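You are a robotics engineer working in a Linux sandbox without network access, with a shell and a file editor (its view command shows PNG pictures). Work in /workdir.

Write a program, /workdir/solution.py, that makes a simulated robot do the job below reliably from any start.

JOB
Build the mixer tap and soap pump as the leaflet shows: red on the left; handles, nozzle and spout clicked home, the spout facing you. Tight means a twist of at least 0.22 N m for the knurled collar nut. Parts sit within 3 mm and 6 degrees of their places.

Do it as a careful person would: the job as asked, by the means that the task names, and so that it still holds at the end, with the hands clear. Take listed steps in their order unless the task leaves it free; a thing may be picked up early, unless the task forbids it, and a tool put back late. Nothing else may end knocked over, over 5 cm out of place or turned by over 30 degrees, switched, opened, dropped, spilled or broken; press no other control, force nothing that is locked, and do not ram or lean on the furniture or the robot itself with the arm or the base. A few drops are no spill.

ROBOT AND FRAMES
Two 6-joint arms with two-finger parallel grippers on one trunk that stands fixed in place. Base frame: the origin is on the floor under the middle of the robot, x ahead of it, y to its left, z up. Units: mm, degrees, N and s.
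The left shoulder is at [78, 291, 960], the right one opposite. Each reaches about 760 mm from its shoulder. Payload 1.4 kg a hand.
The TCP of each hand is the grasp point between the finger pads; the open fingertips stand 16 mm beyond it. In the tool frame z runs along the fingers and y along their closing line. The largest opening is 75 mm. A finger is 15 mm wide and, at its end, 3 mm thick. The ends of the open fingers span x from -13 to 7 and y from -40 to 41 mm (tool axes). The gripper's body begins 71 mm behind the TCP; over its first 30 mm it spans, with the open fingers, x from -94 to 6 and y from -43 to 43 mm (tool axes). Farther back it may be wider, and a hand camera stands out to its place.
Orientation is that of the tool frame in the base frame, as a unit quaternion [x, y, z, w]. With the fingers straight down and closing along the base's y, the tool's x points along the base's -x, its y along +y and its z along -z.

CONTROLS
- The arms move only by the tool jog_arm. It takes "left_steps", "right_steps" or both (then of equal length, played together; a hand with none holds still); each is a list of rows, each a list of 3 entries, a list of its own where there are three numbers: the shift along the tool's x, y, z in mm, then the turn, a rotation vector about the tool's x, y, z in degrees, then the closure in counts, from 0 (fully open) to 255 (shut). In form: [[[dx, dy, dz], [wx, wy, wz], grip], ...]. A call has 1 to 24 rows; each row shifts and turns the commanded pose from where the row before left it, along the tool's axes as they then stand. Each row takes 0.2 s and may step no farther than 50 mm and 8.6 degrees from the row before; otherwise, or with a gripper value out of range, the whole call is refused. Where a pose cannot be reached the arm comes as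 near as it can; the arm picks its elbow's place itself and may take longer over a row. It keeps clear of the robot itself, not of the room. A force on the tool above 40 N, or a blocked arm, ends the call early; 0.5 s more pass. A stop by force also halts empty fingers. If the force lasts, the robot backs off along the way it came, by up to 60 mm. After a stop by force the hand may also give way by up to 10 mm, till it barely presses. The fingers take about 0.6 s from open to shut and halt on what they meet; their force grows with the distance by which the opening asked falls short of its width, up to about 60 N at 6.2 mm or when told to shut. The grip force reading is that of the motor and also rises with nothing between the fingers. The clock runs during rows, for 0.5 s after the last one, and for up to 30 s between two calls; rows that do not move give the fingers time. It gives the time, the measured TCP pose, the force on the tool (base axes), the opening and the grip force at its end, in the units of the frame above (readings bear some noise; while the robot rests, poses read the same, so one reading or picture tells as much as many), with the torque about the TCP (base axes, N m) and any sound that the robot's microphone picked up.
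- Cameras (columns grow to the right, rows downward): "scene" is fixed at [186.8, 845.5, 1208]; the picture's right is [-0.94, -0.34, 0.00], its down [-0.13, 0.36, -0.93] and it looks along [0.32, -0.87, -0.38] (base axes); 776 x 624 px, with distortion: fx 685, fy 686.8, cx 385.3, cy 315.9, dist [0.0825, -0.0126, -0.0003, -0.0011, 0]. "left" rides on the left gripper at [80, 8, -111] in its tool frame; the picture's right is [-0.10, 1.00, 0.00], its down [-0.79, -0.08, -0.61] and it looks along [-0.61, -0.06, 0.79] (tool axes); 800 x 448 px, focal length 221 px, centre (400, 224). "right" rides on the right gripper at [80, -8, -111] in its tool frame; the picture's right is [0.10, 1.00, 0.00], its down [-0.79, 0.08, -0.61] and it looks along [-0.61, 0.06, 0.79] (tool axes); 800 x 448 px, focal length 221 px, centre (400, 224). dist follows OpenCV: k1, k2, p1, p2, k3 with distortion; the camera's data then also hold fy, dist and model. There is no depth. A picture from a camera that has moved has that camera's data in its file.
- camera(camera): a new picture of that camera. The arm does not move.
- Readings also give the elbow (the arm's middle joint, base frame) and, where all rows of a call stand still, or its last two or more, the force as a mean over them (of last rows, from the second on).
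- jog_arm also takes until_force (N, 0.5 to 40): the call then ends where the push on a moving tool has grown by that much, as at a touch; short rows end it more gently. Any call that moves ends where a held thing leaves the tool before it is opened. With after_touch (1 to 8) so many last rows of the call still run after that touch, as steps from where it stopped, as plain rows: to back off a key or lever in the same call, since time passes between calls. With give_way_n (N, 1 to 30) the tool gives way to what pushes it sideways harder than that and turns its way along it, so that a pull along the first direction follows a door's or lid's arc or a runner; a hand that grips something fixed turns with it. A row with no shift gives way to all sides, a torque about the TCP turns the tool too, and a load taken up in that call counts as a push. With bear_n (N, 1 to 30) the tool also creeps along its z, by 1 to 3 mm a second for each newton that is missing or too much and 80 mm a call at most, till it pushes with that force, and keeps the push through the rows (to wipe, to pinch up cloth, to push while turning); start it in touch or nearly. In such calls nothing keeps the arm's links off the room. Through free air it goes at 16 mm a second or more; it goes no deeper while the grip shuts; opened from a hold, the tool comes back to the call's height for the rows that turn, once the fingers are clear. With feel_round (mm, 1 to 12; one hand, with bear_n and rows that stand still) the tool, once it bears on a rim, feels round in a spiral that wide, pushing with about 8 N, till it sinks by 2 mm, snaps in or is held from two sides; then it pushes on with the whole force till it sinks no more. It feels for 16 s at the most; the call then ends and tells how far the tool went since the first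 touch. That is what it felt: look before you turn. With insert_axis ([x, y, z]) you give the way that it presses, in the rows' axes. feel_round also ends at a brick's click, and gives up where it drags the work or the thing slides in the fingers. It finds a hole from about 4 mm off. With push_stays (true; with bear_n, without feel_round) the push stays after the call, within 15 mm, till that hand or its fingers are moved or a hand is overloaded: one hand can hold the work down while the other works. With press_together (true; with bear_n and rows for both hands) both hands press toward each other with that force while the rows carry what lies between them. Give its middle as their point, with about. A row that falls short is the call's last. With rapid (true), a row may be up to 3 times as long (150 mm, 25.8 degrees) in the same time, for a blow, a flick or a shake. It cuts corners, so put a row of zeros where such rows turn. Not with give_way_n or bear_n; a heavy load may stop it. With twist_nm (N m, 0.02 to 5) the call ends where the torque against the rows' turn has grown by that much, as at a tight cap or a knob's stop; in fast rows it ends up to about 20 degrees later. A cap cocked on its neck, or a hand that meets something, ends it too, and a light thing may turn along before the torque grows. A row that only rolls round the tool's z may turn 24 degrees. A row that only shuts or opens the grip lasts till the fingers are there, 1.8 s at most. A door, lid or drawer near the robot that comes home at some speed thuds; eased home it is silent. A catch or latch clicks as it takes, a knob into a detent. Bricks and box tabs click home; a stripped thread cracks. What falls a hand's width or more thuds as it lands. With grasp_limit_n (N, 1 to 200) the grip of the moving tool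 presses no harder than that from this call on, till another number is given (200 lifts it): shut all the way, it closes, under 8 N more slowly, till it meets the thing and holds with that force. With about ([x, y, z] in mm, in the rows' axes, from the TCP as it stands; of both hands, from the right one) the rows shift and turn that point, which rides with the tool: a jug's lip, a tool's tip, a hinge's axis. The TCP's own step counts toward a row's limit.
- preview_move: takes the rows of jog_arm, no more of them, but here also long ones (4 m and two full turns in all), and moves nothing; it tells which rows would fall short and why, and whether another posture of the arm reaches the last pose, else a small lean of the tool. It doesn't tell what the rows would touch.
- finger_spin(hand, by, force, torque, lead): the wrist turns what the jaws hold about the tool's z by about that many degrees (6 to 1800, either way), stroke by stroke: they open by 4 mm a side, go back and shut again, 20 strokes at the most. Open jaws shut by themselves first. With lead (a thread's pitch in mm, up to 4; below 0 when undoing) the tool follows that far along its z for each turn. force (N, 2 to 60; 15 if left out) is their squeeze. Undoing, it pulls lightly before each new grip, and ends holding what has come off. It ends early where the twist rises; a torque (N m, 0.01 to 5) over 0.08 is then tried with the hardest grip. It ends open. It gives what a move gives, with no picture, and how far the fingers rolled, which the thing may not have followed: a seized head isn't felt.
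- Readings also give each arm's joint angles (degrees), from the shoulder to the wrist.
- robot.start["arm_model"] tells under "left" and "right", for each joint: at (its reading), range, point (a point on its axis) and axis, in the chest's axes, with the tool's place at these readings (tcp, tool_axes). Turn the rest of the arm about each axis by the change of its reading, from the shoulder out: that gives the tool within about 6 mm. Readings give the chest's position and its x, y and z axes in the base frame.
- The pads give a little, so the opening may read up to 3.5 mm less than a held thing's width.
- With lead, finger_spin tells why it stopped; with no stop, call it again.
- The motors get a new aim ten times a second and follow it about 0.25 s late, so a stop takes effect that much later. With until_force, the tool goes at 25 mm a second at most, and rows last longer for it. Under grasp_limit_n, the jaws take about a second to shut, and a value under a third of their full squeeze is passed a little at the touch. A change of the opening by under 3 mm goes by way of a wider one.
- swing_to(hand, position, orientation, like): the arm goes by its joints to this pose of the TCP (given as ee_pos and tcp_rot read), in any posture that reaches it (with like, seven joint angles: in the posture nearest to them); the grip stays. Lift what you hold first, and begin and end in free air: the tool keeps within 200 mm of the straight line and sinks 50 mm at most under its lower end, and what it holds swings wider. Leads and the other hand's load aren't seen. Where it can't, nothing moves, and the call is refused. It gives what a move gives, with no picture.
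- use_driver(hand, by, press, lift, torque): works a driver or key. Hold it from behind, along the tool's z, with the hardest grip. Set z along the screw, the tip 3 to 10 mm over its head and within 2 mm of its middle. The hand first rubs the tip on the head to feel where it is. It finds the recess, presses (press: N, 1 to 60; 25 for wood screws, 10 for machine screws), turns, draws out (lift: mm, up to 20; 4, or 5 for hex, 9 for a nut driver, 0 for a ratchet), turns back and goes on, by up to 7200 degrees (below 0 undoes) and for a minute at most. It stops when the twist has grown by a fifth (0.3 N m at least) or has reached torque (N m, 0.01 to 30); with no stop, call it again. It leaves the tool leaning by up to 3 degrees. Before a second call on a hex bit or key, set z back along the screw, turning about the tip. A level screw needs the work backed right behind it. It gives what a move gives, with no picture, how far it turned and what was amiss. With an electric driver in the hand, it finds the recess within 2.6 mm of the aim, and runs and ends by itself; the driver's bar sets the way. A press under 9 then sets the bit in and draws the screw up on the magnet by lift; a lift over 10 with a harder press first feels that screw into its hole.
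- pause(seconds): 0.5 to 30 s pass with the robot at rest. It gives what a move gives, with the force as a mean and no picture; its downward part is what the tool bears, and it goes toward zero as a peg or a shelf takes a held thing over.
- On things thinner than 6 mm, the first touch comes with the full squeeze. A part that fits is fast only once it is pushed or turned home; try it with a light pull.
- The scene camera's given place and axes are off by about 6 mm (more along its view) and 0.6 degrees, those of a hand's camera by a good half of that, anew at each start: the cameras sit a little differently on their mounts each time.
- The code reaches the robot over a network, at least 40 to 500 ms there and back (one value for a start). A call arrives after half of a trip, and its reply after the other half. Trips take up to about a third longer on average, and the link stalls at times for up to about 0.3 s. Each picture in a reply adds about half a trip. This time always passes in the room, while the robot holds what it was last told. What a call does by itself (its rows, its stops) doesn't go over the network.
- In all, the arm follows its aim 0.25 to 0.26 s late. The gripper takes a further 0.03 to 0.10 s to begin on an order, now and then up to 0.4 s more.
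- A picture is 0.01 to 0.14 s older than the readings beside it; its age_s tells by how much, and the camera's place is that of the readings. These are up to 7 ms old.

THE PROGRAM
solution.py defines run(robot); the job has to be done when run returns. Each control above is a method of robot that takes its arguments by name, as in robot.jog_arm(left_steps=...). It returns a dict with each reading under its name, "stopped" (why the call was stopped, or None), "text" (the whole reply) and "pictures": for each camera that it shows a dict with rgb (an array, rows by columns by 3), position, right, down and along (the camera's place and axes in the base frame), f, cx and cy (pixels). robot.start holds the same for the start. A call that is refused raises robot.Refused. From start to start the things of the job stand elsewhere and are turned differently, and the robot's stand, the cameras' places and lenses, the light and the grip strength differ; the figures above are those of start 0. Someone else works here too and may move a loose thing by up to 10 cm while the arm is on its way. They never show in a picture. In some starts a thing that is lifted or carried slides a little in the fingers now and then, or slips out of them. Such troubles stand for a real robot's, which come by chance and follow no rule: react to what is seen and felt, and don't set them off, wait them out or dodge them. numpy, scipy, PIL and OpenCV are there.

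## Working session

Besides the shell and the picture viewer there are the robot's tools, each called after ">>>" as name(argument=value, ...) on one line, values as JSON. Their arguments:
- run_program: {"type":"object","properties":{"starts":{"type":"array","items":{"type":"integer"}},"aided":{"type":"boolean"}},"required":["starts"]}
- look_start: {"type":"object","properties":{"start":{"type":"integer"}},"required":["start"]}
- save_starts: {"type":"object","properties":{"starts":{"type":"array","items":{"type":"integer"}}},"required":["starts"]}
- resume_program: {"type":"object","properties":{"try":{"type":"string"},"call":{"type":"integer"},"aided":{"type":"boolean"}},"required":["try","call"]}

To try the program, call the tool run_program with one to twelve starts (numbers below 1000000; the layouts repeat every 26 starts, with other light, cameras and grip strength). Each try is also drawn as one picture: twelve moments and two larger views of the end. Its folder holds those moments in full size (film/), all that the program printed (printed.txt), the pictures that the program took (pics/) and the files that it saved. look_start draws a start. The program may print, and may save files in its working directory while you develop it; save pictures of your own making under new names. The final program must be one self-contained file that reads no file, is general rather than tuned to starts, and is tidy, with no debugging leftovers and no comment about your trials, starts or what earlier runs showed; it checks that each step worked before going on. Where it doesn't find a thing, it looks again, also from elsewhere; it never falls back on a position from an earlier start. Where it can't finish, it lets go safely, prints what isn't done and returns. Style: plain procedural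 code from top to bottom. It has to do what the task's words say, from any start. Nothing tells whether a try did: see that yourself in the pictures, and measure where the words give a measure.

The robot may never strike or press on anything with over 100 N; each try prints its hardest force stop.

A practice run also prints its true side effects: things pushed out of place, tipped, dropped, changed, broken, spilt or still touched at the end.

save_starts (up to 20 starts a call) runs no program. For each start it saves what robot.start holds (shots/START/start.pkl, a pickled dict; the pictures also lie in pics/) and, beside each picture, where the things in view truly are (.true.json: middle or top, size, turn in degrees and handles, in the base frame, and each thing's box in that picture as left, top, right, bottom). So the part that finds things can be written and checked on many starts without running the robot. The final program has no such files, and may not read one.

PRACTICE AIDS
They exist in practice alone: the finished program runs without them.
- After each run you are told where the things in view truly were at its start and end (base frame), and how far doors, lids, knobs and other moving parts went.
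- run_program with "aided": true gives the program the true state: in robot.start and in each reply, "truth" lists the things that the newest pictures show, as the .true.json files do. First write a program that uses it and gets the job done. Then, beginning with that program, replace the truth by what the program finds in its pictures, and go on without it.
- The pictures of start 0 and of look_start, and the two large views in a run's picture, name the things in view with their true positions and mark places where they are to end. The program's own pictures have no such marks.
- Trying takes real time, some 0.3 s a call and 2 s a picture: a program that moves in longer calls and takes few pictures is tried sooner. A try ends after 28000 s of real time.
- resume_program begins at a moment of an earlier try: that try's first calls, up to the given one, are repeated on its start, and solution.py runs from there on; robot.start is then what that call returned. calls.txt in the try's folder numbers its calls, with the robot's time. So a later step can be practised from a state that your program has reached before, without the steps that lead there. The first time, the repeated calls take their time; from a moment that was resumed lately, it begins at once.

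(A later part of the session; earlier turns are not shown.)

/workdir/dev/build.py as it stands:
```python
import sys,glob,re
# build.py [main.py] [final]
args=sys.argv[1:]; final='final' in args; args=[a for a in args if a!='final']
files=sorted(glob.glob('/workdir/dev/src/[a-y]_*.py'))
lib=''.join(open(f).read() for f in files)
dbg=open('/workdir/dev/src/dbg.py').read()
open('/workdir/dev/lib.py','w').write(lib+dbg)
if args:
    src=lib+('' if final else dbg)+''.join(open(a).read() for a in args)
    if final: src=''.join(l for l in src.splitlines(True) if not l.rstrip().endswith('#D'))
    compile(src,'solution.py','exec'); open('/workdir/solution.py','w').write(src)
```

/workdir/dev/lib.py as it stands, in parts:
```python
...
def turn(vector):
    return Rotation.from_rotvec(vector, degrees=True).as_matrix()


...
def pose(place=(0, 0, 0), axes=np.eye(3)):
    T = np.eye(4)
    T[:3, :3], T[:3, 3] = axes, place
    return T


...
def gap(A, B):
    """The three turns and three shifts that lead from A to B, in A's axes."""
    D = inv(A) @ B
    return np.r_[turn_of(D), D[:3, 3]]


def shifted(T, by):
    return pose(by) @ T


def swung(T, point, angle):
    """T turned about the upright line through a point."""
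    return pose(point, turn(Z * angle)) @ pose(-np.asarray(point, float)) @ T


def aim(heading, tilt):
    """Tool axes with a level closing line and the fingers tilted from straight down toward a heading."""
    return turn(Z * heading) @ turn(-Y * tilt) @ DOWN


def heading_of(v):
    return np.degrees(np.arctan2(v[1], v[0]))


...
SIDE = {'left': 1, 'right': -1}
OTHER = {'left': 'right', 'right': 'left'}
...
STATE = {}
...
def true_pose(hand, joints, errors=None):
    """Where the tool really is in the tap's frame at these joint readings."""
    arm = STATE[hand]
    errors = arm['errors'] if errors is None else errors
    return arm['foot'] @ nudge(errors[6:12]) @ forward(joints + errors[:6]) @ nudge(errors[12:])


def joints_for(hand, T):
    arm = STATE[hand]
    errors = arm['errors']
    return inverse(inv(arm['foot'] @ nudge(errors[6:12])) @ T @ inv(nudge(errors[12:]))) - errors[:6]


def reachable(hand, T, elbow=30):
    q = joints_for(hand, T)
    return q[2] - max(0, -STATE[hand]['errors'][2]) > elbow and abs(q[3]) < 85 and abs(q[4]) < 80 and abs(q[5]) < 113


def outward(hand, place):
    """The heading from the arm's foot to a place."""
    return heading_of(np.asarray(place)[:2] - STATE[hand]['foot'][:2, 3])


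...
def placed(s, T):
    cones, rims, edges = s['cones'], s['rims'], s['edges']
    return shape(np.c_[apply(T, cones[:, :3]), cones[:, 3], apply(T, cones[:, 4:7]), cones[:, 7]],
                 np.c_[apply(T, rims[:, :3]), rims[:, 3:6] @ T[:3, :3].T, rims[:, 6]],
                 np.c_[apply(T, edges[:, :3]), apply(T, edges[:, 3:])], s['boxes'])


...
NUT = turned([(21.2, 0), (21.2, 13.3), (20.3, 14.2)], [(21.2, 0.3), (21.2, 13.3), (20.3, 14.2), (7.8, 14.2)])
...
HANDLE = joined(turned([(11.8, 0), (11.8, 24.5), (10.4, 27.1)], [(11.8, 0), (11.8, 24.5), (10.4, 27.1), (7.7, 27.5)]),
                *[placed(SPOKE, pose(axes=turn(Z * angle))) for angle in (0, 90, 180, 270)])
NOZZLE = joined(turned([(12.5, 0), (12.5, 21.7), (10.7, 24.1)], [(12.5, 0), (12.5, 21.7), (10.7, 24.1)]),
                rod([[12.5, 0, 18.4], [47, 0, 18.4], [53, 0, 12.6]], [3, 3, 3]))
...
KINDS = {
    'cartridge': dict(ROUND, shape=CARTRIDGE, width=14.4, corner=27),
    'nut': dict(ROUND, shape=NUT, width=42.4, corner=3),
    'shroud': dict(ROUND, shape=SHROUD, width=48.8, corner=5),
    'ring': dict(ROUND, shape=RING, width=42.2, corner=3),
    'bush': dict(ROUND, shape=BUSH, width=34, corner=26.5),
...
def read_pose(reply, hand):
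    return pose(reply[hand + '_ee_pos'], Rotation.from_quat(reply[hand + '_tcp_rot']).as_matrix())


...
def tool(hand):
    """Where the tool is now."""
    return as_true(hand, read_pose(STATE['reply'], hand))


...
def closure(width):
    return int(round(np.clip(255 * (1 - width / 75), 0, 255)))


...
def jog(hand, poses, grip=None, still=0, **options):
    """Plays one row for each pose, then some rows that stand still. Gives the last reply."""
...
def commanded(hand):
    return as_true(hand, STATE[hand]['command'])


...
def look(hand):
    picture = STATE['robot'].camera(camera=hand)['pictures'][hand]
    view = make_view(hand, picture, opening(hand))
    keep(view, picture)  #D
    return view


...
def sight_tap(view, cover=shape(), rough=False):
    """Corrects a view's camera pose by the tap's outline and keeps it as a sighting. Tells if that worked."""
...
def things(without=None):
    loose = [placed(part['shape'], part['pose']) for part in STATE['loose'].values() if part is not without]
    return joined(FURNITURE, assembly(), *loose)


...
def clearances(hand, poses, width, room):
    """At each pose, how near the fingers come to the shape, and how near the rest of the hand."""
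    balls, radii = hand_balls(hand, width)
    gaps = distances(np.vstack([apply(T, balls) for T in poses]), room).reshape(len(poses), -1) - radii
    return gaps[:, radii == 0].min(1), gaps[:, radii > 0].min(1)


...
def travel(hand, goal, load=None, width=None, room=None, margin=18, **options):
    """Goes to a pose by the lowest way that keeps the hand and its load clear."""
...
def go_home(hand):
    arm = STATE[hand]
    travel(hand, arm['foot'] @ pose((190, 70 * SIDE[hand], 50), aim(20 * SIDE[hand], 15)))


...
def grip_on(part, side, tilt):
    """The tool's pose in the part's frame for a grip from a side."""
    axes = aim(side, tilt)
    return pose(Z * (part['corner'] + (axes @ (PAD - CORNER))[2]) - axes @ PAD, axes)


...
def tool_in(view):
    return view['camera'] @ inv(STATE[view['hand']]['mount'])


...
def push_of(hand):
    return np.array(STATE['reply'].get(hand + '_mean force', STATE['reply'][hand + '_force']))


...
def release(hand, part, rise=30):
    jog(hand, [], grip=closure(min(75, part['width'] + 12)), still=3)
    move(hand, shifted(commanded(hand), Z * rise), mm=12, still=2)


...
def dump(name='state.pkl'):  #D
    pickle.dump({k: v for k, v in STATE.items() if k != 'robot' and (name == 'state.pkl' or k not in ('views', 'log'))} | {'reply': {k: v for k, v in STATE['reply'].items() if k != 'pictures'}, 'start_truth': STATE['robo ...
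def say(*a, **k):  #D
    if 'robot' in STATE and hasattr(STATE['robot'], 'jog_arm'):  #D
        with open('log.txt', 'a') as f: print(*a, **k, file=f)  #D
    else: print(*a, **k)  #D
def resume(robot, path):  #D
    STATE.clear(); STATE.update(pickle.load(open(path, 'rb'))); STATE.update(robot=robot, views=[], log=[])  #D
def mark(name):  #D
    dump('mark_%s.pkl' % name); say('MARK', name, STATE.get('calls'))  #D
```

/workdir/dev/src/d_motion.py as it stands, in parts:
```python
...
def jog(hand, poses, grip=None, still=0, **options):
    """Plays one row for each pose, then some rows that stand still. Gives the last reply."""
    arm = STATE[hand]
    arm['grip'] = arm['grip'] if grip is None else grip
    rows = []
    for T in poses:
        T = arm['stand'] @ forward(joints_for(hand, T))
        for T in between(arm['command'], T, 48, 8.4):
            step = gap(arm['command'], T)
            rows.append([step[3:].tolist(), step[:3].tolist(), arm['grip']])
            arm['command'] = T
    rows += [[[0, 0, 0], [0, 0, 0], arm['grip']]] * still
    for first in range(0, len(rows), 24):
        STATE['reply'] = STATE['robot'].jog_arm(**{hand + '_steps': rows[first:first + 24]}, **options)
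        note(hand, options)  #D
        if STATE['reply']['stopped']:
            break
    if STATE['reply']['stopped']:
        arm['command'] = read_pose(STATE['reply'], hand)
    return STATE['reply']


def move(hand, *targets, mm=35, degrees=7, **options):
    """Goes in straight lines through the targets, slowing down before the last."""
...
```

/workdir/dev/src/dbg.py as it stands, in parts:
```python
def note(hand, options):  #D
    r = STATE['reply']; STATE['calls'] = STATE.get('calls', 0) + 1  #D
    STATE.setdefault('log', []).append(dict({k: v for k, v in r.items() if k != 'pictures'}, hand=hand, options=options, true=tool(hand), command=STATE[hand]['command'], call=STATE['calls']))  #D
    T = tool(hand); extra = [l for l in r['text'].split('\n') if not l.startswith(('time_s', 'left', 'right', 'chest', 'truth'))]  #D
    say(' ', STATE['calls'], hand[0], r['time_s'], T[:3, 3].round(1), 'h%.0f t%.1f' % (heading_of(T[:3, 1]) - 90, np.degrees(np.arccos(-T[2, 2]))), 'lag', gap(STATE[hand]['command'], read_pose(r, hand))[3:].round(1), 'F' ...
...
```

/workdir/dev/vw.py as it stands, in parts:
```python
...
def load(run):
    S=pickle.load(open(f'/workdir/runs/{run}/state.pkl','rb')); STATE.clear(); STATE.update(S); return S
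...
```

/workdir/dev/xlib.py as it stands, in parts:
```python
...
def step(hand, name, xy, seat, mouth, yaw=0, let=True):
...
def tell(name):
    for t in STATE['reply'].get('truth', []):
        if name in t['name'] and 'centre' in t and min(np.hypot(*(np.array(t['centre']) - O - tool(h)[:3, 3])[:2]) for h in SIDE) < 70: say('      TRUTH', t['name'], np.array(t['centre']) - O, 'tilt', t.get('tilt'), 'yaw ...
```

```bash
cd /workdir/dev; grep MARK ../runs/018_start1/log.txt; cat > n1.py <<'E'
from lib import *
S=pickle.load(open('/workdir/runs/018_start1/mark_red_cartridge_done.pkl','rb')); STATE.update(S)
for k,p in STATE['loose'].items(): print(k,p['pose'][:3,3], round(heading_of(p['pose'][:3,0])))
for h in SIDE: print(h,STATE[h]['foot'][:3,3],STATE[h]['errors'])
nut=dict(KINDS['nut'])
for dy in (0,100):
  for h,y in (('left',75),('right',-75),('right',75),('left',-75)):
    for tilt in (20,25,30,35,40):
        f=STATE[h]['foot'].copy(); STATE[h]['foot']=shifted(f,Y*dy)
        T=pose((0,y,50)); o=outward(h,T[:3,3])
        ok=[a for a in range(-100,101,5) if reachable(h,T@grip_on(nut,o+a,tilt),33) and reachable(h,shifted(T@grip_on(nut,o+a,tilt),Z*12),33) and clearances(h,[T@grip_on(nut,o+a,tilt)],55,things())[1][0]>5]
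        print(dy,h,y,tilt,round(o),(min(ok),max(ok),len(ok)) if ok else None)
        STATE[h]['foot']=f
E
python3 n1.py; tail -5 ../runs/018_start1/calls.txt
```

```text
MARK calibrated 36
MARK flange 58
MARK flange_done 71
MARK bush 93
MARK bush_done 107
MARK red_cartridge 135
MARK red_cartridge_done 148
shroud [-53. 306. -65.] 177
blue cartridge [-174.  173.  -65.] 159
shroud2 [-73. 191. -65.] -148
ring [-111. -400.  -65.] -157
pump [-100. -290.  -57.] -180
nut [-123.  281.  -65.] 175
red handle [143. 262. -65.] -167
nut2 [-128.   92.  -65.] -159
blue handle [ 84. 159. -65.] -126
nozzle [   7.44 -458.29  -65.  ] 17
rack [0. 0. 0.] 0
spout [0. 0. 0.] 0
left [-477.34  301.89  164.15] [  0.04   0.12   0.48  -0.46  -0.04  -2.01   0.56  -0.34   1.36  -4.38 -17.4    4.79   0.07  -0.1    0.01   0.3    0.17  -0.64]
right [-490.53 -350.48  144.64] [-0.05  0.51  0.57  4.66  0.26  1.7  -0.26 -0.52 -1.74 31.61 33.06 19.81 -0.07 -0.17 -0.03 -0.26 -0.02 -1.05]
0 left 75 20 -25 (-55, 60, 24)
0 left 75 25 -25 (-65, 70, 28)
0 left 75 30 -25 (-70, 70, 29)
0 left 75 35 -25 (-70, 75, 30)
0 left 75 40 -25 (-70, 75, 30)
0 right -75 20 29 (-65, 60, 26)
0 right -75 25 29 (-70, 70, 29)
0 right -75 30 29 (-75, 70, 30)
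0 right -75 35 29 (-75, 75, 31)
0 right -75 40 29 (-75, 75, 31)
0 right 75 20 41 None
0 right 75 25 41 None
0 right 75 30 41 None
0 right 75 35 41 (-25, 25, 11)
0 right 75 40 41 (-40, 40, 17)
0 left -75 20 -38 None
0 left -75 25 -38 None
0 left -75 30 -38 None
0 left -75 35 -38 (-25, 30, 12)
0 left -75 40 -38 (-35, 40, 16)
100 left 75 20 -34 None
100 left 75 25 -34 None
100 left 75 30 -34 (-35, 40, 16)
100 left 75 35 -34 (-45, 50, 20)
100 left 75 40 -34 (-55, 55, 23)
100 right -75 20 20 (-100, 100, 41)
100 right -75 25 20 (-100, 95, 40)
100 right -75 30 20 (-95, 90, 38)
100 right -75 35 20 (-95, 90, 38)
100 right -75 40 20 (-90, 85, 36)
100 right 75 20 34 (-20, 15, 8)
100 right 75 25 34 (-50, 45, 20)
100 right 75 30 34 (-60, 55, 24)
100 right 75 35 34 (-65, 60, 26)
100 right 75 40 34 (-65, 65, 27)
100 left -75 20 -45 None
100 left -75 25 -45 None
100 left -75 30 -45 None
100 left -75 35 -45 None
100 left -75 40 -45 None
154 309.7 s camera
155 312.1 s jog_arm
156 314.7 s jog_arm
157 316.1 s jog_arm
158 317.5 s jog_arm
```

```bash
cd /workdir/dev; cat > x6.py <<'E'


def twist(hand, axis):
    r = STATE['reply']; F = np.array(r.get(hand + '_mean force', r[hand + '_force']))
    return r[hand + '_moment'][2] + np.cross(tool(hand)[:3, 3] - axis, F)[2] / 1000


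def nut_z():
    for t in STATE['reply'].get('truth', []):
        if 'nut' in t['name'] and 'centre' in t and t['centre'][2] > 800: return t['foot_top_z'][0] - 795
    return 55


def run(robot):
    try:
        resume(robot, '/workdir/runs/018_start1/mark_red_cartridge_done.pkl')
        h = 'left'
        part = step(h, 'nut', (0, 75), 52, 87, let=False); look(h); look('right'); mark('nut_on')
        A = np.array([0, 75, 60.]); o = outward(h, A)
        h0 = heading_of(tool(h)[:3, 1]) - 90; tilt = np.degrees(np.arccos(-tool(h)[2, 2]))
        say('h0', h0, o, tilt)
        C = commanded(h)
        jog(h, [swung(C, A, -a) for a in np.arange(6, h0 - o + 50, 6)], still=3); say('   twist', round(twist(h, A), 2)); tell('nut')
        for i in range(10):
            jog(h, [], grip=closure(54), still=2); tell('nut')
            T = pose((0, 75, nut_z())) @ grip_on(part, o + 50, 30)
            C = commanded(h); h1 = heading_of(C[:3, 1]) - 90
            jog(h, [swung(T, A, -a) for a in np.arange(o + 50 - h1, 0, -8)] + [T], still=2)
            if i in (0, 1):
                v = look(h); sight_tap(v); say('   real', gap(T, tool_in(v)))
            jog(h, [], grip=255, still=2, grasp_limit_n=15); say('   twist', round(twist(h, A), 2)); tell('nut')
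            for k in range(2):
                jog(h, [swung(T, A, -a - 50 * k) for a in np.linspace(0, 50, 8)[1:]], still=3); say('   twist', round(twist(h, A), 2)); tell('nut')
            if i == 0:
                v = look(h); sight_tap(v); say('   real', gap(swung(T, A, -100), tool_in(v)))
            mark('stroke%d' % i)
            if twist(h, A) > 0.6: break
        look(h); look('right')
    except Unfinished as e: print(e)
    finally:
        dump()
E
python3 build.py xlib.py x6.py
```

```text
(no output)
```

>>> resume_program(try="018_start1", call=148, aided=true)

```text
start 1: the program ran to its end; ended at 507 s after 90 calls; force stops 0; side effects: tap nut0 is still touched; picture: runs/019_start1/film.png
truly, at the start (base frame, mm): red tap cartridge middle [349.0, 291.0, 755.0], turned -107.0 degrees; valve shroud middle [487.0, 321.0, 742.0], turned -93.0 degrees; blue tap cartridge middle [366.0, 188.0, 755.0], turned -111.0 degrees; valve shroud middle [467.0, 206.0, 742.0], turned -58.0 degrees; spout bush middle [342.0, -366.0, 747.0], turned -103.0 degrees; spout trim ring middle [429.0, -385.0, 736.0], turned -67.0 degrees; soap pump flange middle [370.0, -275.0, 760.0], turned -90.0 degrees; soap pump middle [440.0, -275.0, 778.0], turned -90.0 degrees; knurled collar nut middle [417.0, 296.0, 737.0], turned -95.0 degrees; red cross handle middle [683.0, 277.0, 744.0], turned -77.0 degrees; knurled collar nut middle [412.0, 107.0, 737.0], turned -69.0 degrees; blue cross handle middle [624.0, 174.0, 744.0], turned -36.0 degrees; swivel spout middle [559.0, -313.0, 842.0], turned 50.0 degrees; soap nozzle middle [568.0, -437.0, 742.0], turned 107.0 degrees
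truly, at the end (base frame, mm): red tap cartridge middle [540.0, 89.0, 856.0], turned -134.0 degrees; valve shroud middle [487.0, 321.0, 742.0], turned -93.0 degrees; blue tap cartridge middle [366.0, 188.0, 755.0], turned -111.0 degrees; valve shroud middle [467.0, 206.0, 742.0], turned -58.0 degrees; spout bush middle [541.0, 15.0, 848.0], turned -61.0 degrees; spout trim ring middle [429.0, -385.0, 736.0], turned -67.0 degrees; soap pump flange middle [540.0, -154.0, 795.0], turned -83.0 degrees; soap pump middle [440.0, -275.0, 778.0], turned -90.0 degrees; knurled collar nut middle [540.0, 90.0, 856.0], turned -76.0 degrees; red cross handle middle [683.0, 277.0, 744.0], turned -77.0 degrees; knurled collar nut middle [412.0, 107.0, 737.0], turned -69.0 degrees; blue cross handle middle [624.0, 174.0, 744.0], turned -36.0 degrees; swivel spout middle [559.0, -313.0, 842.0], turned 50.0 degrees; soap nozzle middle [568.0, -437.0, 742.0], turned 107.0 degrees; leaflet middle [771.0, -10.0, 943.0], turned -90.0 degrees; leaflet middle [964.0, -130.0, 923.0], turned 90.0 degrees
```

```bash
cd /workdir/dev; sed -e 's/  */ /g; s/\[ /[/g' ../runs/019_start1/log.txt | cut -c1-190; cat ../runs/019_start1/printed.txt
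```

```text
STEP nut
PLAN nut left True [0. 75. 55.] -5.0 -30.000000000000007 29.999999999999993
 travel [-298.34 -414.21 194.64] height -100 36.2 [52.7 240.9]
 149 r 301.1 [-299.2 -412.2 193.2] h-18 t15.2 lag [1.8 1.8 0.7] F [0.0, 0.7, -0.9] M [-0.03, -0.01, -0.03] w 0.3 38.2 
 travel [-84.71 277.65 31.66] height 140 8.8 [7.3 56. ]
 150 l 305.3 [-84.9 277.4 33.3] h-5 t30.1 lag [-0.7 -0.3 -1.5] F [-0.26, -0.33, 0.39] M [0.05, 0.01, 0.0] w 60.5 0.1 
 locate [0.37 1.76 -0. ] -0.0 0.88
 152 l 307.6 [-129.4 283.7 9.5] h-5 t29.8 lag [0.3 0.4 -0. ] F [0.2, -0.1, 0.9] M [0.0, 0.01, 0.03] w 60.5 0.0 
 153 l 309.9 [-128.6 282.2 -14.8] h-5 t30.0 lag [-0.8 -1.2 -0.1] F [0.02, -0.05, 0.47] M [-0.01, 0.01, 0.01] w 60.5 0.1 
 locate [-0.28 -0.41 0.71] -0.0 0.88
 155 l 312.8 [-129.5 284.2 -42.7] h-5 t30.1 lag [-0.7 0.1 -0.2] F [0.25, -0.2, 0.36] M [0.0, 0.06, 0.01] w 60.5 0.0 
 156 l 316.0 [-130. 284.3 -43. ] h-5 t29.8 lag [-0.1 0.2 -0.1] F [-0.28, -0.32, 0.22] M [0.03, -0.02, 0.05] w 41.9 6.5 {'grasp_limit_n': 7} 
 157 l 317.3 [-130. 284.3 -43. ] h-5 t29.8 lag [-0.1 0.2 -0.1] F [-0.01, -0.06, 0.44] M [0.01, -0.01, 0.01] w 41.4 24.7 {'grasp_limit_n': 25} 
 158 l 318.7 [-130. 284.3 -43. ] h-5 t29.8 lag [-0.1 0.2 -0.1] F [-0.15, 0.25, 0.5] M [-0.02, 0.01, 0.01] w 41.1 51.9 {'grasp_limit_n': 200} 
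 159 l 320.4 [-130.9 284.1 -9. ] h-5 t29.5 lag [1.2 -0. 0.2] F [1.7, 0.0, -2.6] M [0.0, -0.01, 0.0] w 41.1 51.6 
 travel [-6.22 78.62 129.29] height 100 0.1 [31.9 25.8]
 160 l 324.0 [-8.3 80.3 125.3] h-30 t29.5 lag [4.2 0.6 2.2] F [-1.1, 0.8, -0.3] M [-0.02, 0.02, -0.01] w 41.1 51.1 
 watch 1.94 [-63.01 -99.43 161.26]
 travel [66.71 -41.17 152.05] height -100 7.6 [239.6 24.1]
 161 r 328.9 [65.5 -39.2 153.5] h22 t50.4 lag [-0.9 2.4 -1.3] F [-1.71, -1.36, -0.54] M [0.05, -0.02, -0.04] w 0.3 38.0 
 162 l 331.2 [-8.4 79.6 116.9] h-30 t29.2 lag [3.2 -0.1 0.9] F [-0.76, 0.39, -0.64] M [0.0, -0.01, 0.01] w 41.1 51.2 
 tap left [0.01 0.04 -0.07 0.85 -0.86 -0.29] 0.53
 tap right [0.28 -0.66 -0.55 0.89 1.57 -2.15] 0.54
 held [-0.21 0.05 0. -1.49 -0.03 1.69] [0.59 0.73] at [-3.53 77.37 96.13] [0.73 0.02]
 miss [0.38 -0.63 0.14 4.24 -0.29 5.13]
 165 l 335.6 [-5.8 77.2 111.2] h-30 t29.7 lag [4. -0.5 1.1] F [0.82, -0.38, -0.41] M [-0.03, 0.02, 0.0] w 41.1 51.7 
 tap left [-0.02 0.04 -0.08 1.33 -1.06 -0.07] 0.54
 miss [-0.05 -0.2 -0.05 0.86 0.1 -0.58]
 167 l 338.6 [-4.5 76.1 112.2] h-30 t30.1 lag [3. -0.9 1.2] F [0.85, -0.38, -0.87] M [0.01, 0.0, 0.01] w 41.1 51.6 
 tap left [0.07 0.06 -0.06 0.83 -0.99 0.01] 0.54
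 miss [-0.03 0.22 0.01 -1.13 0.63 0.27]
 169 l 341.8 [-5. 77. 112.] h-30 t30.0 lag [3.2 -0.8 1.1] F [0.51, -0.23, -0.3] M [0.0, 0.03, 0.02] w 41.1 51.2 
 tap left [-0.03 0.05 -0.07 1.26 -1.09 -0.22] 0.54
 miss [-0.07 0.1 -0.08 -0.31 -0.22 0.22]
 TRUTH knurled collar nut [1. 75. 98.] tilt 1 yaw -120.0 [91. 105.]
MARK nut 170
 171 l 344.6 [-4.3 76.3 109.2] h-30 t30.0 lag [1.8 -1.1 0.5] F [0.75, -0.32, -0.39] M [0.03, 0.02, 0.0] w 41.1 50.8 
 172 l 347.0 [-5.4 76.9 104.1] h-30 t29.9 lag [3.4 -1.1 0.9] F [1.14, -0.39, -0.57] M [0.02, -0.01, 0.0] w 41.1 51.8 
 173 l 349.1 [-4.4 76.3 101.4] h-30 t30.1 lag [1.8 -1.1 0.3] F [-0.16, 0.28, -0.46] M [0.01, 0.02, 0.02] w 41.1 51.2 
 174 l 351.5 [-4.7 76.5 96.5] h-30 t30.0 lag [2.5 -1.1 0.9] F [-0.59, 0.2, -0.52] M [0.03, 0.0, 0.04] w 41.1 51.5 
 175 l 353.6 [-4.6 76.8 92.7] h-30 t30.0 lag [2.4 -0.9 0.7] F [0.55, 0.02, -0.43] M [-0.02, 0.0, 0.04] w 41.1 51.3 
 176 l 355.9 [-4.8 76.7 89.5] h-30 t30.0 lag [2.2 -1. -0.1] F [0.03, 0.09, -0.39] M [0.0, 0.04, 0.0] w 41.1 51.3 
 177 l 358.0 [-5.6 76.8 85.1] h-30 t29.9 lag [2.9 -1.3 -0.1] F [-0.99, 0.42, -0.79] M [-0.01, 0.02, 0.03] w 41.1 51.1 
 178 l 360.1 [-5. 77.6 80.4] h-30 t30.0 lag [3.2 -0.3 0.6] F [-0.98, 0.33, -0.67] M [0.05, 0.01, 0.03] w 41.1 51.6 
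 179 l 362.2 [-5.4 77.4 78.8] h-30 t29.9 lag [2.2 -0.7 -1.6] F [-0.56, 1.05, 5.68] M [-0.13, 0.15, -0.01] w 41.1 51.6 
 180 l 363.4 [-5.4 77.3 79. ] h-30 t29.9 lag [2.9 -0.7 -0.4] F [-1.0, 0.4, 2.3] M [-0.12, 0.04, -0.02] w 41.1 51.4 
 BASE 58.1
 TRUTH knurled collar nut [0. 75. 65.] tilt 0 yaw -120.0 [58. 72.]
MARK nut_on 182
h0 -29.991320040839447 -25.42237428481214 29.926714074113296
 183 l 367.5 [-2.4 79.9 79.1] h-72 t29.5 lag [2.5 -0.8 -0.2] F [-3.07, 1.1, 0.82] M [0.04, -0.08, 0.02] w 41.1 51.6 
 twist 0.03
 TRUTH knurled collar nut [0. 75. 65.] tilt 0 yaw -162.0 [58. 72.]
 184 l 369.0 [-1.6 78.8 78. ] h-72 t29.8 lag [1.9 -0.4 1.5] F [0.55, -0.18, 0.63] M [0.04, 0.02, 0.01] w 54.2 0.0 
 TRUTH knurled collar nut [0. 75. 65.] tilt 0 yaw -162.0 [58. 72.]
 185 l 372.5 [-7.2 72.5 79.3] h13 t30.2 lag [1.3 0.6 -0.4] F [-1.5, 0.9, 0.0] M [-0.03, -0.01, 0.02] w 54.2 0.1 
 tap left [0.19 -0.07 -0.19 0.21 -0.17 0.71] 0.52
 real [5.94 0.11 9.98 1.43 -0.02 0.82]
 187 l 375.6 [-7.5 73.8 78.2] h13 t30.0 lag [1.6 1.9 0.7] F [-1.28, 0.84, 0.12] M [-0.14, -0.11, 0.01] w 41.8 12.5 {'grasp_limit_n': 15} 
 twist 0.0
 TRUTH knurled collar nut [0. 75. 65.] tilt 0 yaw -162.0 [58. 72.]
 188 l 378.5 [-5.8 80.5 78.5] h-36 t29.7 lag [1.7 2.5 0.4] F [-0.63, 0.21, 0.08] M [0.01, 0.05, 0.04] w 41.8 12.7 
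 twist 0.04
 TRUTH knurled collar nut [0. 75. 65.] tilt 0 yaw 149.0 [58. 72.]
 189 l 381.4 [-1.2 82.9 78.3] h-86 t29.1 lag [2.2 0.6 0.3] F [-0.87, 0.33, 1.4] M [0.04, -0.09, 0.0] w 41.8 12.2 
 twist 0.01
 TRUTH knurled collar nut [0. 75. 64.] tilt 0 yaw 99.0 [57. 71.]
 tap left [0.11 -0.01 0.26 0.61 -0.61 0.91] 0.48
 real [5.53 1.02 9.57 1.87 1.33 1.87]
MARK stroke0 190
 191 l 383.8 [-1.7 82.4 78. ] h-87 t29.0 lag [2.1 0. 0.7] F [1.27, -0.45, 0.53] M [0.02, 0.0, 0.06] w 54.8 0.1 
 TRUTH knurled collar nut [0. 75. 64.] tilt 0 yaw 99.0 [57. 71.]
 192 l 387.9 [-7.2 72. 78.2] h13 t30.0 lag [1.6 0.2 -0.4] F [-1.13, 1.02, -0.14] M [0.01, -0.01, -0.02] w 54.8 0.2 
 tap left [0.21 -0.09 -0.16 0.28 -0.11 0.62] 0.54
 real [5.87 0.29 10.57 1.83 -0.36 0.69]
 194 l 391.0 [-7.9 73.8 77.7] h13 t29.9 lag [1.7 2.1 0.2] F [0.44, 0.47, 0.94] M [-0.08, -0.01, -0.03] w 41.7 11.6 {'grasp_limit_n': 15} 
 twist -0.03
 TRUTH knurled collar nut [0. 75. 64.] tilt 0 yaw 99.0 [57. 71.]
 195 l 393.9 [-6.3 80.3 77.5] h-37 t29.5 lag [2. 2.1 0.2] F [-2.71, 0.89, 0.25] M [-0.03, -0.04, 0.02] w 41.7 10.9 
 twist 0.03
 TRUTH knurled collar nut [0. 75. 64.] tilt 0 yaw 50.0 [57. 71.]
 196 l 396.7 [-1.4 83. 77.7] h-87 t29.3 lag [2.2 0.5 -0.1] F [-2.23, 0.56, -0.12] M [0.04, -0.07, 0.03] w 41.6 11.1 
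 twist 0.05
 TRUTH knurled collar nut [0. 75. 64.] tilt 0 yaw 0.0 [57. 71.]
MARK stroke1 196
 197 l 398.2 [-0.2 82.2 79. ] h-87 t29.5 lag [0.5 1.4 -0.7] F [-2.24, 0.45, -0.6] M [0.01, 0.0, 0.01] w 53.5 0.1 
 TRUTH knurled collar nut [0. 75. 64.] tilt 0 yaw 0.0 [57. 71.]
 198 l 402.4 [-7.1 72. 78.1] h13 t30.2 lag [1.5 0.1 -0.2] F [-1.98, 1.42, -0.41] M [0.0, 0.03, 0.04] w 53.5 0.2 
 199 l 404.6 [-7.6 73.7 77.1] h13 t29.9 lag [1.8 1.9 0.8] F [-0.7, 0.75, 0.49] M [-0.08, -0.03, 0.04] w 40.4 9.8 {'grasp_limit_n': 15} 
 twist 0.03
 TRUTH knurled collar nut [0. 75. 64.] tilt 0 yaw 0.0 [57. 71.]
 200 l 407.5 [-5.9 80. 77.1] h-37 t29.5 lag [1.8 2. 0.8] F [-1.77, 0.39, 0.02] M [0.08, -0.06, 0.02] w 40.4 10.2 
 twist 0.03
 TRUTH knurled collar nut [0. 75. 64.] tilt 0 yaw -50.0 [57. 71.]
 201 l 410.4 [-1.3 82.6 77.3] h-87 t29.3 lag [2. 0.5 0.4] F [-0.51, 0.01, 0.29] M [0.01, -0.05, 0.05] w 40.7 9.9 
 twist 0.05
 TRUTH knurled collar nut [0. 75. 64.] tilt 0 yaw -101.0 [57. 71.]
MARK stroke2 201
 202 l 411.9 [-1. 82.9 77.2] h-87 t29.4 lag [2.2 0.8 0.4] F [0.57, -0.2, -0.05] M [0.02, -0.01, -0.03] w 54.4 0.0 
 TRUTH knurled collar nut [0. 75. 64.] tilt 0 yaw -101.0 [57. 71.]
 203 l 416.0 [-6.1 73.3 77.7] h13 t30.0 lag [0.4 0.8 0.8] F [-2.0, 1.15, 0.14] M [-0.02, 0.03, -0.01] w 54.4 0.0 
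 204 l 418.3 [-6.6 75. 77.4] h13 t29.9 lag [0.3 2.6 1.3] F [0.28, -0.31, 0.68] M [0.14, 0.04, -0.03] w 41.7 15.4 {'grasp_limit_n': 15} 
 twist -0.03
 TRUTH knurled collar nut [0. 75. 64.] tilt 0 yaw -101.0 [57. 71.]
 205 l 421.2 [-5.6 79.1 77.3] h-37 t29.7 lag [1.1 1.3 0.9] F [-1.52, 0.35, 0.05] M [0.05, -0.08, 0.03] w 41.4 14.2 
 twist 0.03
 TRUTH knurled collar nut [0. 75. 63.] tilt 0 yaw -150.0 [56. 70.]
 206 l 424.1 [-1.1 83.1 77.5] h-87 t29.3 lag [2.3 0.8 0. ] F [-2.61, 0.55, 0.14] M [0.04, -0.18, 0.0] w 41.4 14.3 
 twist 0.02
 TRUTH knurled collar nut [0. 75. 63.] tilt 0 yaw 160.0 [56. 70.]
MARK stroke3 206
 207 l 425.6 [-0.9 82. 77. ] h-87 t29.4 lag [1.6 0.7 1. ] F [-0.11, -0.38, -0.28] M [0.02, -0.01, 0.01] w 54.1 0.1 
 TRUTH knurled collar nut [0. 75. 63.] tilt 0 yaw 160.0 [56. 70.]
 208 l 429.8 [-6.8 71.9 76.2] h13 t29.8 lag [1.8 -0.1 0.7] F [-1.97, 0.95, -0.31] M [0.02, -0.03, -0.04] w 54.1 0.1 
 209 l 431.9 [-7.2 73.6 76. ] h13 t29.8 lag [1.6 1.6 1.1] F [0.44, 0.01, 0.04] M [0.1, 0.07, -0.02] w 41.7 11.5 {'grasp_limit_n': 15} 
 twist -0.02
 TRUTH knurled collar nut [0. 75. 63.] tilt 0 yaw 160.0 [56. 70.]
 210 l 434.9 [-5.6 79.8 76. ] h-37 t29.6 lag [1.6 1.9 1. ] F [-1.71, 0.69, -0.16] M [0.09, -0.06, 0.03] w 41.7 12.2 
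 twist 0.03
 TRUTH knurled collar nut [0. 75. 63.] tilt 0 yaw 111.0 [56. 70.]
 211 l 437.8 [-1.1 82.4 75.8] h-87 t29.2 lag [2.1 0.6 1. ] F [-3.38, 0.92, 0.12] M [0.03, -0.15, 0.02] w 41.7 12.2 
 twist 0.04
 TRUTH knurled collar nut [0. 75. 63.] tilt 0 yaw 61.0 [56. 70.]
MARK stroke4 211
 212 l 439.4 [-1.2 82.5 75.8] h-87 t29.3 lag [2.2 0.5 0.9] F [0.24, -0.19, -0.07] M [0.01, 0.01, 0.02] w 53.9 0.0 
 TRUTH knurled collar nut [0. 75. 63.] tilt 0 yaw 61.0 [56. 70.]
 213 l 443.5 [-6.1 72.6 77.3] h13 t29.8 lag [0.4 0.2 0.2] F [-1.48, 1.08, -0.47] M [-0.01, 0.0, 0.02] w 53.9 0.0 
 214 l 445.6 [-7.2 74.9 77.1] h13 t29.6 lag [0.5 2.8 0.4] F [0.31, -0.24, 0.74] M [0.01, 0.04, 0.05] w 40.9 11.4 {'grasp_limit_n': 15} 
 twist 0.05
 TRUTH knurled collar nut [0. 75. 63.] tilt 0 yaw 60.0 [56. 70.]
 215 l 448.5 [-6. 80. 77.1] h-37 t29.3 lag [1.4 1.9 -0.1] F [-0.96, 0.51, 0.26] M [0.0, 0.07, 0.03] w 40.9 10.7 
 twist 0.03
 TRUTH knurled collar nut [0. 75. 63.] tilt 0 yaw 11.0 [55. 70.]
 216 l 451.4 [-1.3 82.3 76.8] h-87 t29.1 lag [1.5 0.4 0.1] F [-0.51, 0.2, 0.96] M [0.0, 0.01, 0.03] w 40.8 9.9 
 twist 0.03
 TRUTH knurled collar nut [0. 75. 62.] tilt 0 yaw -40.0 [55. 69.]
MARK stroke5 216
 217 l 452.9 [-1.2 81.8 76.9] h-87 t29.9 lag [1. 0.3 0.3] F [0.28, -0.23, 0.38] M [0.04, 0.04, -0.04] w 53.9 0.0 
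 TRUTH knurled collar nut [0. 75. 62.] tilt 0 yaw -40.0 [55. 69.]
 218 l 457.0 [-5.9 72.6 76.2] h13 t29.7 lag [0.3 0.1 0.3] F [-1.8, 0.91, 0.0] M [-0.02, 0.0, -0.03] w 53.9 0.0 
 219 l 459.1 [-6.5 74.5 75.7] h13 t29.9 lag [0.3 2.1 1. ] F [1.03, -0.36, 0.73] M [0.11, 0.08, 0.03] w 41.5 14.1 {'grasp_limit_n': 15} 
 twist 0.03
 TRUTH knurled collar nut [0. 75. 62.] tilt 0 yaw -40.0 [55. 69.]
 220 l 462.0 [-5.2 79.7 75.4] h-36 t29.4 lag [1. 2. 0.9] F [-1.36, 0.95, -0.18] M [0.05, -0.07, 0.05] w 41.5 13.8 
 twist 0.05
 TRUTH knurled collar nut [0. 75. 62.] tilt 0 yaw -89.0 [55. 69.]
 221 l 464.9 [-1. 82.6 75.5] h-87 t29.2 lag [1.9 0.8 0.3] F [-2.93, 0.41, 0.02] M [0.03, -0.16, -0.01] w 41.1 13.5 
 twist 0.01
 TRUTH knurled collar nut [0. 75. 62.] tilt 0 yaw -138.0 [55. 69.]
MARK stroke6 221
 222 l 466.4 [-0.3 82.5 74.3] h-87 t29.6 lag [2.2 1.4 1.4] F [1.46, -0.36, -0.28] M [0.01, 0.01, 0.04] w 54.3 0.0 
 TRUTH knurled collar nut [0. 75. 62.] tilt 0 yaw -138.0 [55. 69.]
 223 l 470.6 [-5.5 72.4 76.7] h13 t29.7 lag [-0.2 -0.2 0. ] F [-1.22, 0.2, 0.05] M [-0.02, 0.01, -0.01] w 54.3 0.0 
 224 l 472.9 [-6.5 74.4 75.8] h13 t29.9 lag [0.3 2. 0.9] F [0.69, -0.32, 1.2] M [0.04, 0.06, -0.01] w 41.9 12.3 {'grasp_limit_n': 15} 
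 twist -0.01
 TRUTH knurled collar nut [0. 75. 62.] tilt 0 yaw -138.0 [55. 69.]
 225 l 475.8 [-4.9 79.5 75.6] h-37 t29.5 lag [0.6 1.9 0.9] F [-2.13, 0.32, -0.17] M [0.12, -0.09, 0.06] w 41.9 12.3 
 twist 0.07
 TRUTH knurled collar nut [0. 75. 62.] tilt 0 yaw 172.0 [55. 69.]
 226 l 478.7 [-0.9 81.9 75.8] h-87 t29.2 lag [1.1 0.6 0.4] F [-1.12, 0.26, 1.18] M [0.06, -0.05, -0.01] w 41.9 12.5 
 twist -0.0
 TRUTH knurled collar nut [0. 75. 61.] tilt 0 yaw 122.0 [54. 68.]
MARK stroke7 226
 227 l 480.2 [-0.4 81.3 74.4] h-87 t29.7 lag [1.2 1. 1.9] F [0.54, -0.59, 0.27] M [0.01, -0.02, -0.01] w 53.7 0.1 
 TRUTH knurled collar nut [0. 75. 61.] tilt 0 yaw 122.0 [54. 68.]
 228 l 484.3 [-6.4 73.2 75.5] h13 t29.5 lag [0.3 0.9 -0. ] F [-1.83, 1.02, -0.13] M [-0.01, -0.03, -0.03] w 53.7 0.0 
 229 l 486.4 [-7.1 73.8 73.5] h13 t29.4 lag [1.6 1.8 1.6] F [-0.62, 0.79, -0.17] M [-0.14, -0.05, 0.02] w 41.0 11.7 {'grasp_limit_n': 15} 
 twist 0.01
 TRUTH knurled collar nut [0. 75. 61.] tilt 0 yaw 122.0 [54. 68.]
 230 l 489.2 [-5.3 80.4 73.4] h-37 t29.6 lag [1.8 2.7 1.6] F [0.78, -0.65, 0.2] M [0.02, -0.06, 0.03] w 41.0 11.9 
 twist 0.03
 TRUTH knurled collar nut [0. 75. 61.] tilt 0 yaw 72.0 [54. 68.]
 231 l 492.1 [-1.2 82.1 73.8] h-87 t29.2 lag [1.9 0.4 1.1] F [-2.97, 0.15, -0.14] M [0.0, -0.04, 0.0] w 40.8 10.8 
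 twist 0.02
 TRUTH knurled collar nut [0. 75. 61.] tilt 0 yaw 21.0 [54. 68.]
MARK stroke8 231
 232 l 493.7 [-1.4 82.1 74.2] h-87 t29.7 lag [1.7 0.2 0.7] F [1.21, -0.43, -0.09] M [-0.02, 0.0, 0.03] w 54.1 0.1 
 TRUTH knurled collar nut [0. 75. 61.] tilt 0 yaw 21.0 [54. 68.]
 233 l 497.7 [-5.5 73.2 75.9] h13 t29.4 lag [-0.6 0.5 0. ] F [-1.81, 1.18, 0.0] M [0.0, 0.01, -0.07] w 54.1 0.1 
 234 l 499.9 [-6.2 74.3 74.5] h13 t29.3 lag [0.3 1.8 1.2] F [-0.14, 0.47, -0.21] M [0.05, 0.05, 0.04] w 41.2 13.2 {'grasp_limit_n': 15} 
 twist 0.04
 TRUTH knurled collar nut [0. 75. 61.] tilt 0 yaw 21.0 [54. 68.]
 235 l 502.8 [-4.6 79.6 74.4] h-36 t29.4 lag [0.5 2.2 1.2] F [-1.48, 0.74, -0.12] M [0.04, -0.02, 0.05] w 41.4 13.4 
 twist 0.05
 TRUTH knurled collar nut [0. 75. 61.] tilt 0 yaw -28.0 [54. 68.]
 236 l 505.7 [-1. 82.9 74.2] h-87 t29.5 lag [2.3 0.8 0.4] F [-2.4, 0.6, -0.29] M [0.0, -0.07, -0.01] w 41.0 12.3 
 twist 0.01
 TRUTH knurled collar nut [0. 75. 61.] tilt 0 yaw -76.0 [54. 68.]
MARK stroke9 236
```

```bash
cd /workdir/dev; cat > n2.py <<'E'
from vw import *
S=load('019_start1')
for r in S['log']:
    if r['call'] in (180,183,184,185,187,188,189,192):
        print(r['call'], gap(r['command'],read_pose(r,'left')), r['left_joint angles'], r['text'][:0])
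r=[r for r in S['log'] if r['call']==185][0]; print(r['text'][:1500])
T=pose((0,75,58))@grip_on(KINDS['nut'],24.6,30); print(joints_for('left',T)); print(gap(T,true_pose('left',joints_for('left',T))))
E
python3 n2.py
```

```text
180 [-0.26  0.5  -0.13  2.88 -0.73 -0.37] [23.0, 41.2, 0.0, 75.5, 33.5, 86.4, -4.0] 
183 [-0.25  0.93 -0.45  2.52 -0.79 -0.2 ] [19.4, 48.8, 0.0, 60.9, 51.1, 66.8, -46.4] 
184 [-0.26  0.59 -0.12  1.88 -0.42  1.45] [19.4, 48.7, 0.0, 61.3, 50.3, 66.5, -46.5] 
185 [ 5.73  0.    9.98  1.32  0.59 -0.37] [27.2, 45.1, 0.0, 67.9, 43.3, 108.4, 38.5] 
187 [ 5.28  0.14 10.23  1.57  1.91  0.72] [27.2, 45.4, 0.0, 67.4, 43.9, 108.6, 38.5] 
188 [4.97 0.39 9.6  1.7  2.47 0.38] [22.1, 41.3, 0.0, 75.3, 34.4, 82.9, -10.2] 
189 [5.46 1.09 9.34 2.23 0.65 0.29] [18.4, 55.4, 0.0, 48.3, 64.6, 62.7, -62.8] 
192 [ 5.7   0.2  10.48  1.56  0.15 -0.38] [27.3, 45.3, 0.0, 67.6, 43.5, 108.3, 38.1] 
time_s: 372.5
left_ee_pos: [535.8, 85.2, 872.5]
left_tcp_rot: [-0.128, 0.958, 0.021, 0.256]
left_force: [-1.5, 0.9, 0.0]
left_moment: [-0.03, -0.01, 0.02]
left_gripper_width: 54.2
left_finger_force: 0.1
left_joint angles: [27.2, 45.1, 0.0, 67.9, 43.3, 108.4, 38.5]
left_elbow: [245.0, 206.5, 1148.5]
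left hand out of reach, approached as far as the arm can: row 13 (row 13: the arm would meet the other arm; short by 1.0 mm and 8.0 degrees)
right_ee_pos: [601.0, -14.3, 966.9]
right_tcp_rot: [-0.149, 0.873, 0.101, 0.454]
right_force: [-0.6, -0.4, -0.2]
right_moment: [0.02, 0.01, 0.01]
right_gripper_width: 0.3
right_finger_force: 38.1
right_joint angles: [28.9, 39.6, 0.0, 69.5, 15.6, 95.5, 6.6]
right_elbow: [224.1, -211.1, 1162.2]
left joints allow a turn about the tool's z of: [0.0, -80.0]
chest position: [-0.0, 0.2, 960.1]
chest axes: [[1.0, 0.0, 0.0], [0.0, 1.0, 0.0], [0.0, 0.0, 1.0]]
[-27.85  48.69  60.83  51.2   22.73  50.67]
[ 0. -0. -0.  0.  0. -0.]
```

```bash
cd /workdir/runs; for d in 005_* 006_* 007_* 017_* 018_* 019_*; do echo $d $(stat -c '%y' $d/solution.py | cut -c12-19) $(stat -c '%y' $d/pics/000_left.png | cut -c12-19) $(stat -c '%y' $d/log.txt 2>/dev/null| cut -c12-19) $(stat -c '%y' $d/film.png | cut -c12-19) $(tail -1 $d/calls.txt); done; ls -l --time-style=full-iso 018_start1/mark* 018_start9/mark* 019_start1/mark* | cut -c30-; nproc; uptime
```

```text
005_start0 17:55:18 00:00:00 00:00:00 148 140.7 s camera
005_start3 17:55:17 00:00:00 00:00:00 148 213.3 s camera
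005_start9 17:55:19 00:00:00 00:00:00 148 151.2 s camera
006_start1 18:10:04 00:00:00 00:00:00 147 164.4 s camera
006_start25 18:10:05 00:00:00 00:00:00 147 103.7 s camera
006_start9 18:10:04 00:00:00 00:00:00 147 115.0 s camera
007_start0 18:30:41 00:00:00 00:00:00 86 173.9 s jog_arm
007_start9 18:30:40 00:00:00 00:00:00 88 182.6 s jog_arm
017_start1 20:13:42 00:00:00 20:15:36 00:00:00 45 97.4 s jog_arm
017_start3 20:13:40 00:00:00 20:15:33 00:00:00 45 98.9 s jog_arm
017_start9 20:13:41 00:00:00 20:15:27 00:00:00 45 82.8 s jog_arm
018_start1 20:50:57 00:00:00 20:57:38 00:00:00 158 317.5 s jog_arm
018_start9 20:50:57 00:00:00 20:56:50 00:00:00 151 257.1 s jog_arm
019_start1 21:47:21 21:57:27 00:00:00 238 506.6 s camera
4 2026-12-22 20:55:03.011965174 +0000 018_start1/mark_bush.pkl
3 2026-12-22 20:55:37.217210060 +0000 018_start1/mark_bush_done.pkl
8 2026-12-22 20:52:34.239677223 +0000 018_start1/mark_calibrated.pkl
6 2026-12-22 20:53:32.795087857 +0000 018_start1/mark_flange.pkl
4 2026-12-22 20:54:06.301214143 +0000 018_start1/mark_flange_done.pkl
4 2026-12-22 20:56:46.464366515 +0000 018_start1/mark_red_cartridge.pkl
5 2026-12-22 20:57:16.388437750 +0000 018_start1/mark_red_cartridge_done.pkl
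3 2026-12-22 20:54:28.065778355 +0000 018_start9/mark_bush.pkl
5 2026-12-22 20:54:57.675454332 +0000 018_start9/mark_bush_done.pkl
1 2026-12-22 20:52:24.493218715 +0000 018_start9/mark_calibrated.pkl
6 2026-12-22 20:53:12.509684344 +0000 018_start9/mark_flange.pkl
0 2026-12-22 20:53:37.515960929 +0000 018_start9/mark_flange_done.pkl
3 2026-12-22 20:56:01.209208983 +0000 018_start9/mark_red_cartridge.pkl
7 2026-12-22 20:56:28.501415414 +0000 018_start9/mark_red_cartridge_done.pkl
5 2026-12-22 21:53:54.875032077 +0000 019_start1/mark_nut.pkl
1 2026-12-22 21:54:28.733051464 +0000 019_start1/mark_nut_on.pkl
8 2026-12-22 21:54:57.461251461 +0000 019_start1/mark_stroke0.pkl
8 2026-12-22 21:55:19.483794780 +0000 019_start1/mark_stroke1.pkl
8 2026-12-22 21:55:40.473048242 +0000 019_start1/mark_stroke2.pkl
6 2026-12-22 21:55:58.151808039 +0000 019_start1/mark_stroke3.pkl
0 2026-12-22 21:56:14.155693723 +0000 019_start1/mark_stroke4.pkl
3 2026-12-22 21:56:28.916865358 +0000 019_start1/mark_stroke5.pkl
8 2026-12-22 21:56:42.871129762 +0000 019_start1/mark_stroke6.pkl
4 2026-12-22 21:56:58.489044738 +0000 019_start1/mark_stroke7.pkl
4 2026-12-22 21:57:11.569044151 +0000 019_start1/mark_stroke8.pkl
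4 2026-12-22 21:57:27.252040690 +0000 019_start1/mark_stroke9.pkl
2
 21:59:13 up  4:27,  0 users,  load average: 0.01, 0.01, 0.00stat: cannot statx '019_start1/pics/000_left.png': No such file or directory
```

```bash
cd /workdir/dev; python3 - <<'E'
import re
p='src/d_motion.py'; s=open(p).read()
s=s.replace("""        if STATE['reply']['stopped']:
            break
    if STATE['reply']['stopped']:
        arm['command'] = read_pose(STATE['reply'], hand)
""","""        if STATE['reply']['stopped'] or 'out of reach' in STATE['reply']['text']:
            arm['command'] = read_pose(STATE['reply'], hand)
            break
""")
open(p,'w').write(s)
p='src/dbg.py'; s=open(p).read()
s=s.replace("if not l.startswith(('time_s', 'left', 'right', 'chest', 'truth'))]","if not l.startswith(('time_s', 'left_', 'right_', 'chest', 'truth', 'left joints', 'right joints'))]")
open(p,'w').write(s)
E
cat > x7.py <<'E'


def twist(hand, axis):
    return STATE['reply'][hand + '_moment'][2] + np.cross(tool(hand)[:3, 3] - axis, push_of(hand))[2] / 1000


def arc(T, point, start, end):
    return [swung(T, point, a) for a in np.linspace(start, end, int(abs(end - start) / 8.2) + 2)[1:]]


def tighten(hand, nut, seat):
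    axis, height = seat[:3, 3], 58
    go_home(OTHER[hand])
    middle = outward(hand, axis); span = 60
    now = heading_of(commanded(hand)[:3, 1]) - 90 - middle
    jog(hand, arc(commanded(hand), axis, 0, -span - now), still=2)
    forces = [15] * 30
    while forces:
        force = forces.pop(0)
        T = pose((*axis[:2], height + 1)) @ grip_on(nut, middle, 30)
        jog(hand, [commanded(hand)] + arc(T, axis, -span, span), grip=closure(55), still=0)
        jog(hand, [commanded(hand)] * 2 + arc(T, axis, span, -span), grip=255, still=3, grasp_limit_n=force)
        say('   twist', force, round(twist(hand, axis), 2)); tell('nut')
        height = max(50, height - 0.5)
        if twist(hand, axis) > 0.18 and len(forces) > 1:
            forces = [24]
    release(hand, nut, 45)


def press(hand, part, limit=30):
    for _ in range(8):
        move(hand, shifted(commanded(hand), -Z * 2.5), mm=1.5, still=3); tell(part['kind'])
        if push_of(hand)[2] > limit or 'click' in STATE['reply']['text']: break
    move(hand, shifted(commanded(hand), Z * max(0, push_of(hand)[2]) / 2.8), still=3); tell(part['kind'])
    release(hand, part); look(hand); look(OTHER[hand]); tell(part['kind'])


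def run(robot):
    resume(robot, '/workdir/runs/018_start1/mark_red_cartridge_done.pkl')
    def a():
        part = step('left', 'nut', (0, 75), 52, 87, let=False)
        tighten('left', part, pose((0, 75, 50))); look('left'); tell('nut')
        STATE['built'].append(placed(NUT, pose((0, 75, 50))))
    def b(): step('right', 'ring', (0, 0), 62.2, 71.2)
    def c(): step('left', 'shroud2', (0, 75), 50, 87)
    def d(): step('right', 'pump', (0, -170), -31.2, 21.4)
    def e():
        part = step('right', 'nozzle', (0, -170), 36, 47.8, yaw=180, let=False); press('right', part)
        STATE['built'].append(placed(NOZZLE, pose((0, -170, 36), turn(Z * 180))))
    def f():
        part = step('left', 'red handle', (0, 75), 75, 87, let=False); press('left', part)
        STATE['built'].append(placed(HANDLE, pose((0, 75, 75))))
    def g():
        go_home('left'); STATE['tag'] = 'spout'
        for place, heading, tilt in (((-110, -300, 170), -5, 25), ((-90, -240, 190), -50, 25), ((-60, -400, 170), 55, 30), ((-90, -260, 60), -40, 30)):
            T = pose(place, aim(heading, tilt))
            if reachable('right', T): travel('right', T, grip=0, still=2); sight_tap(look('right'))
    for job in (a, b, c, d, e, f, g):
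        try:
            job(); mark('job_' + job.__name__)
        except Unfinished as error:
            print(job.__name__, error); say('FAILED', error)
            for h in SIDE: jog(h, [], grip=0, still=3); move(h, shifted(commanded(h), Z * 40))
        dump()
E
python3 build.py xlib.py x7.py
```

```text
(no output)
```

>>> resume_program(try="018_start1", call=148, aided=true)

```text
start 1: the program ran to its end; ended at 996 s after 245 calls; force stops 0; side effects: none; picture: runs/020_start1/film.png
truly, at the start (base frame, mm): red tap cartridge middle [349.0, 291.0, 755.0], turned -107.0 degrees; valve shroud middle [487.0, 321.0, 742.0], turned -93.0 degrees; blue tap cartridge middle [366.0, 188.0, 755.0], turned -111.0 degrees; valve shroud middle [467.0, 206.0, 742.0], turned -58.0 degrees; spout bush middle [342.0, -366.0, 747.0], turned -103.0 degrees; spout trim ring middle [429.0, -385.0, 736.0], turned -67.0 degrees; soap pump flange middle [370.0, -275.0, 760.0], turned -90.0 degrees; soap pump middle [440.0, -275.0, 778.0], turned -90.0 degrees; knurled collar nut middle [417.0, 296.0, 737.0], turned -95.0 degrees; red cross handle middle [683.0, 277.0, 744.0], turned -77.0 degrees; knurled collar nut middle [412.0, 107.0, 737.0], turned -69.0 degrees; blue cross handle middle [624.0, 174.0, 744.0], turned -36.0 degrees; swivel spout middle [559.0, -313.0, 842.0], turned 50.0 degrees; soap nozzle middle [568.0, -437.0, 742.0], turned 107.0 degrees
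truly, at the end (base frame, mm): red tap cartridge middle [540.0, 89.0, 856.0], turned -134.0 degrees; valve shroud middle [487.0, 321.0, 742.0], turned -93.0 degrees; blue tap cartridge middle [366.0, 188.0, 755.0], turned -111.0 degrees; valve shroud middle [541.0, 89.0, 857.0], turned -70.0 degrees; spout bush middle [541.0, 15.0, 848.0], turned -61.0 degrees; spout trim ring middle [542.0, 16.0, 863.0], turned -19.0 degrees; soap pump flange middle [541.0, -154.0, 795.0], turned -83.0 degrees; soap pump middle [541.0, -154.0, 805.0], turned -70.0 degrees; red cross handle middle [330.0, 91.0, 744.0], turned 45.0 degrees; knurled collar nut middle [412.0, 107.0, 737.0], turned -69.0 degrees; blue cross handle middle [624.0, 174.0, 744.0], turned -36.0 degrees; swivel spout middle [559.0, -313.0, 842.0], turned 50.0 degrees; soap nozzle middle [559.0, -435.0, 742.0], turned 97.0 degrees; oak sample middle [490.0, -575.0, 738.0], turned -94.0 degrees; concrete sample middle [380.0, -575.0, 738.0], turned -87.0 degrees; blue door sample middle [600.0, -575.0, 738.0], turned -88.0 degrees
e the nozzle was dropped
f the right camera lost sight of the tap
```

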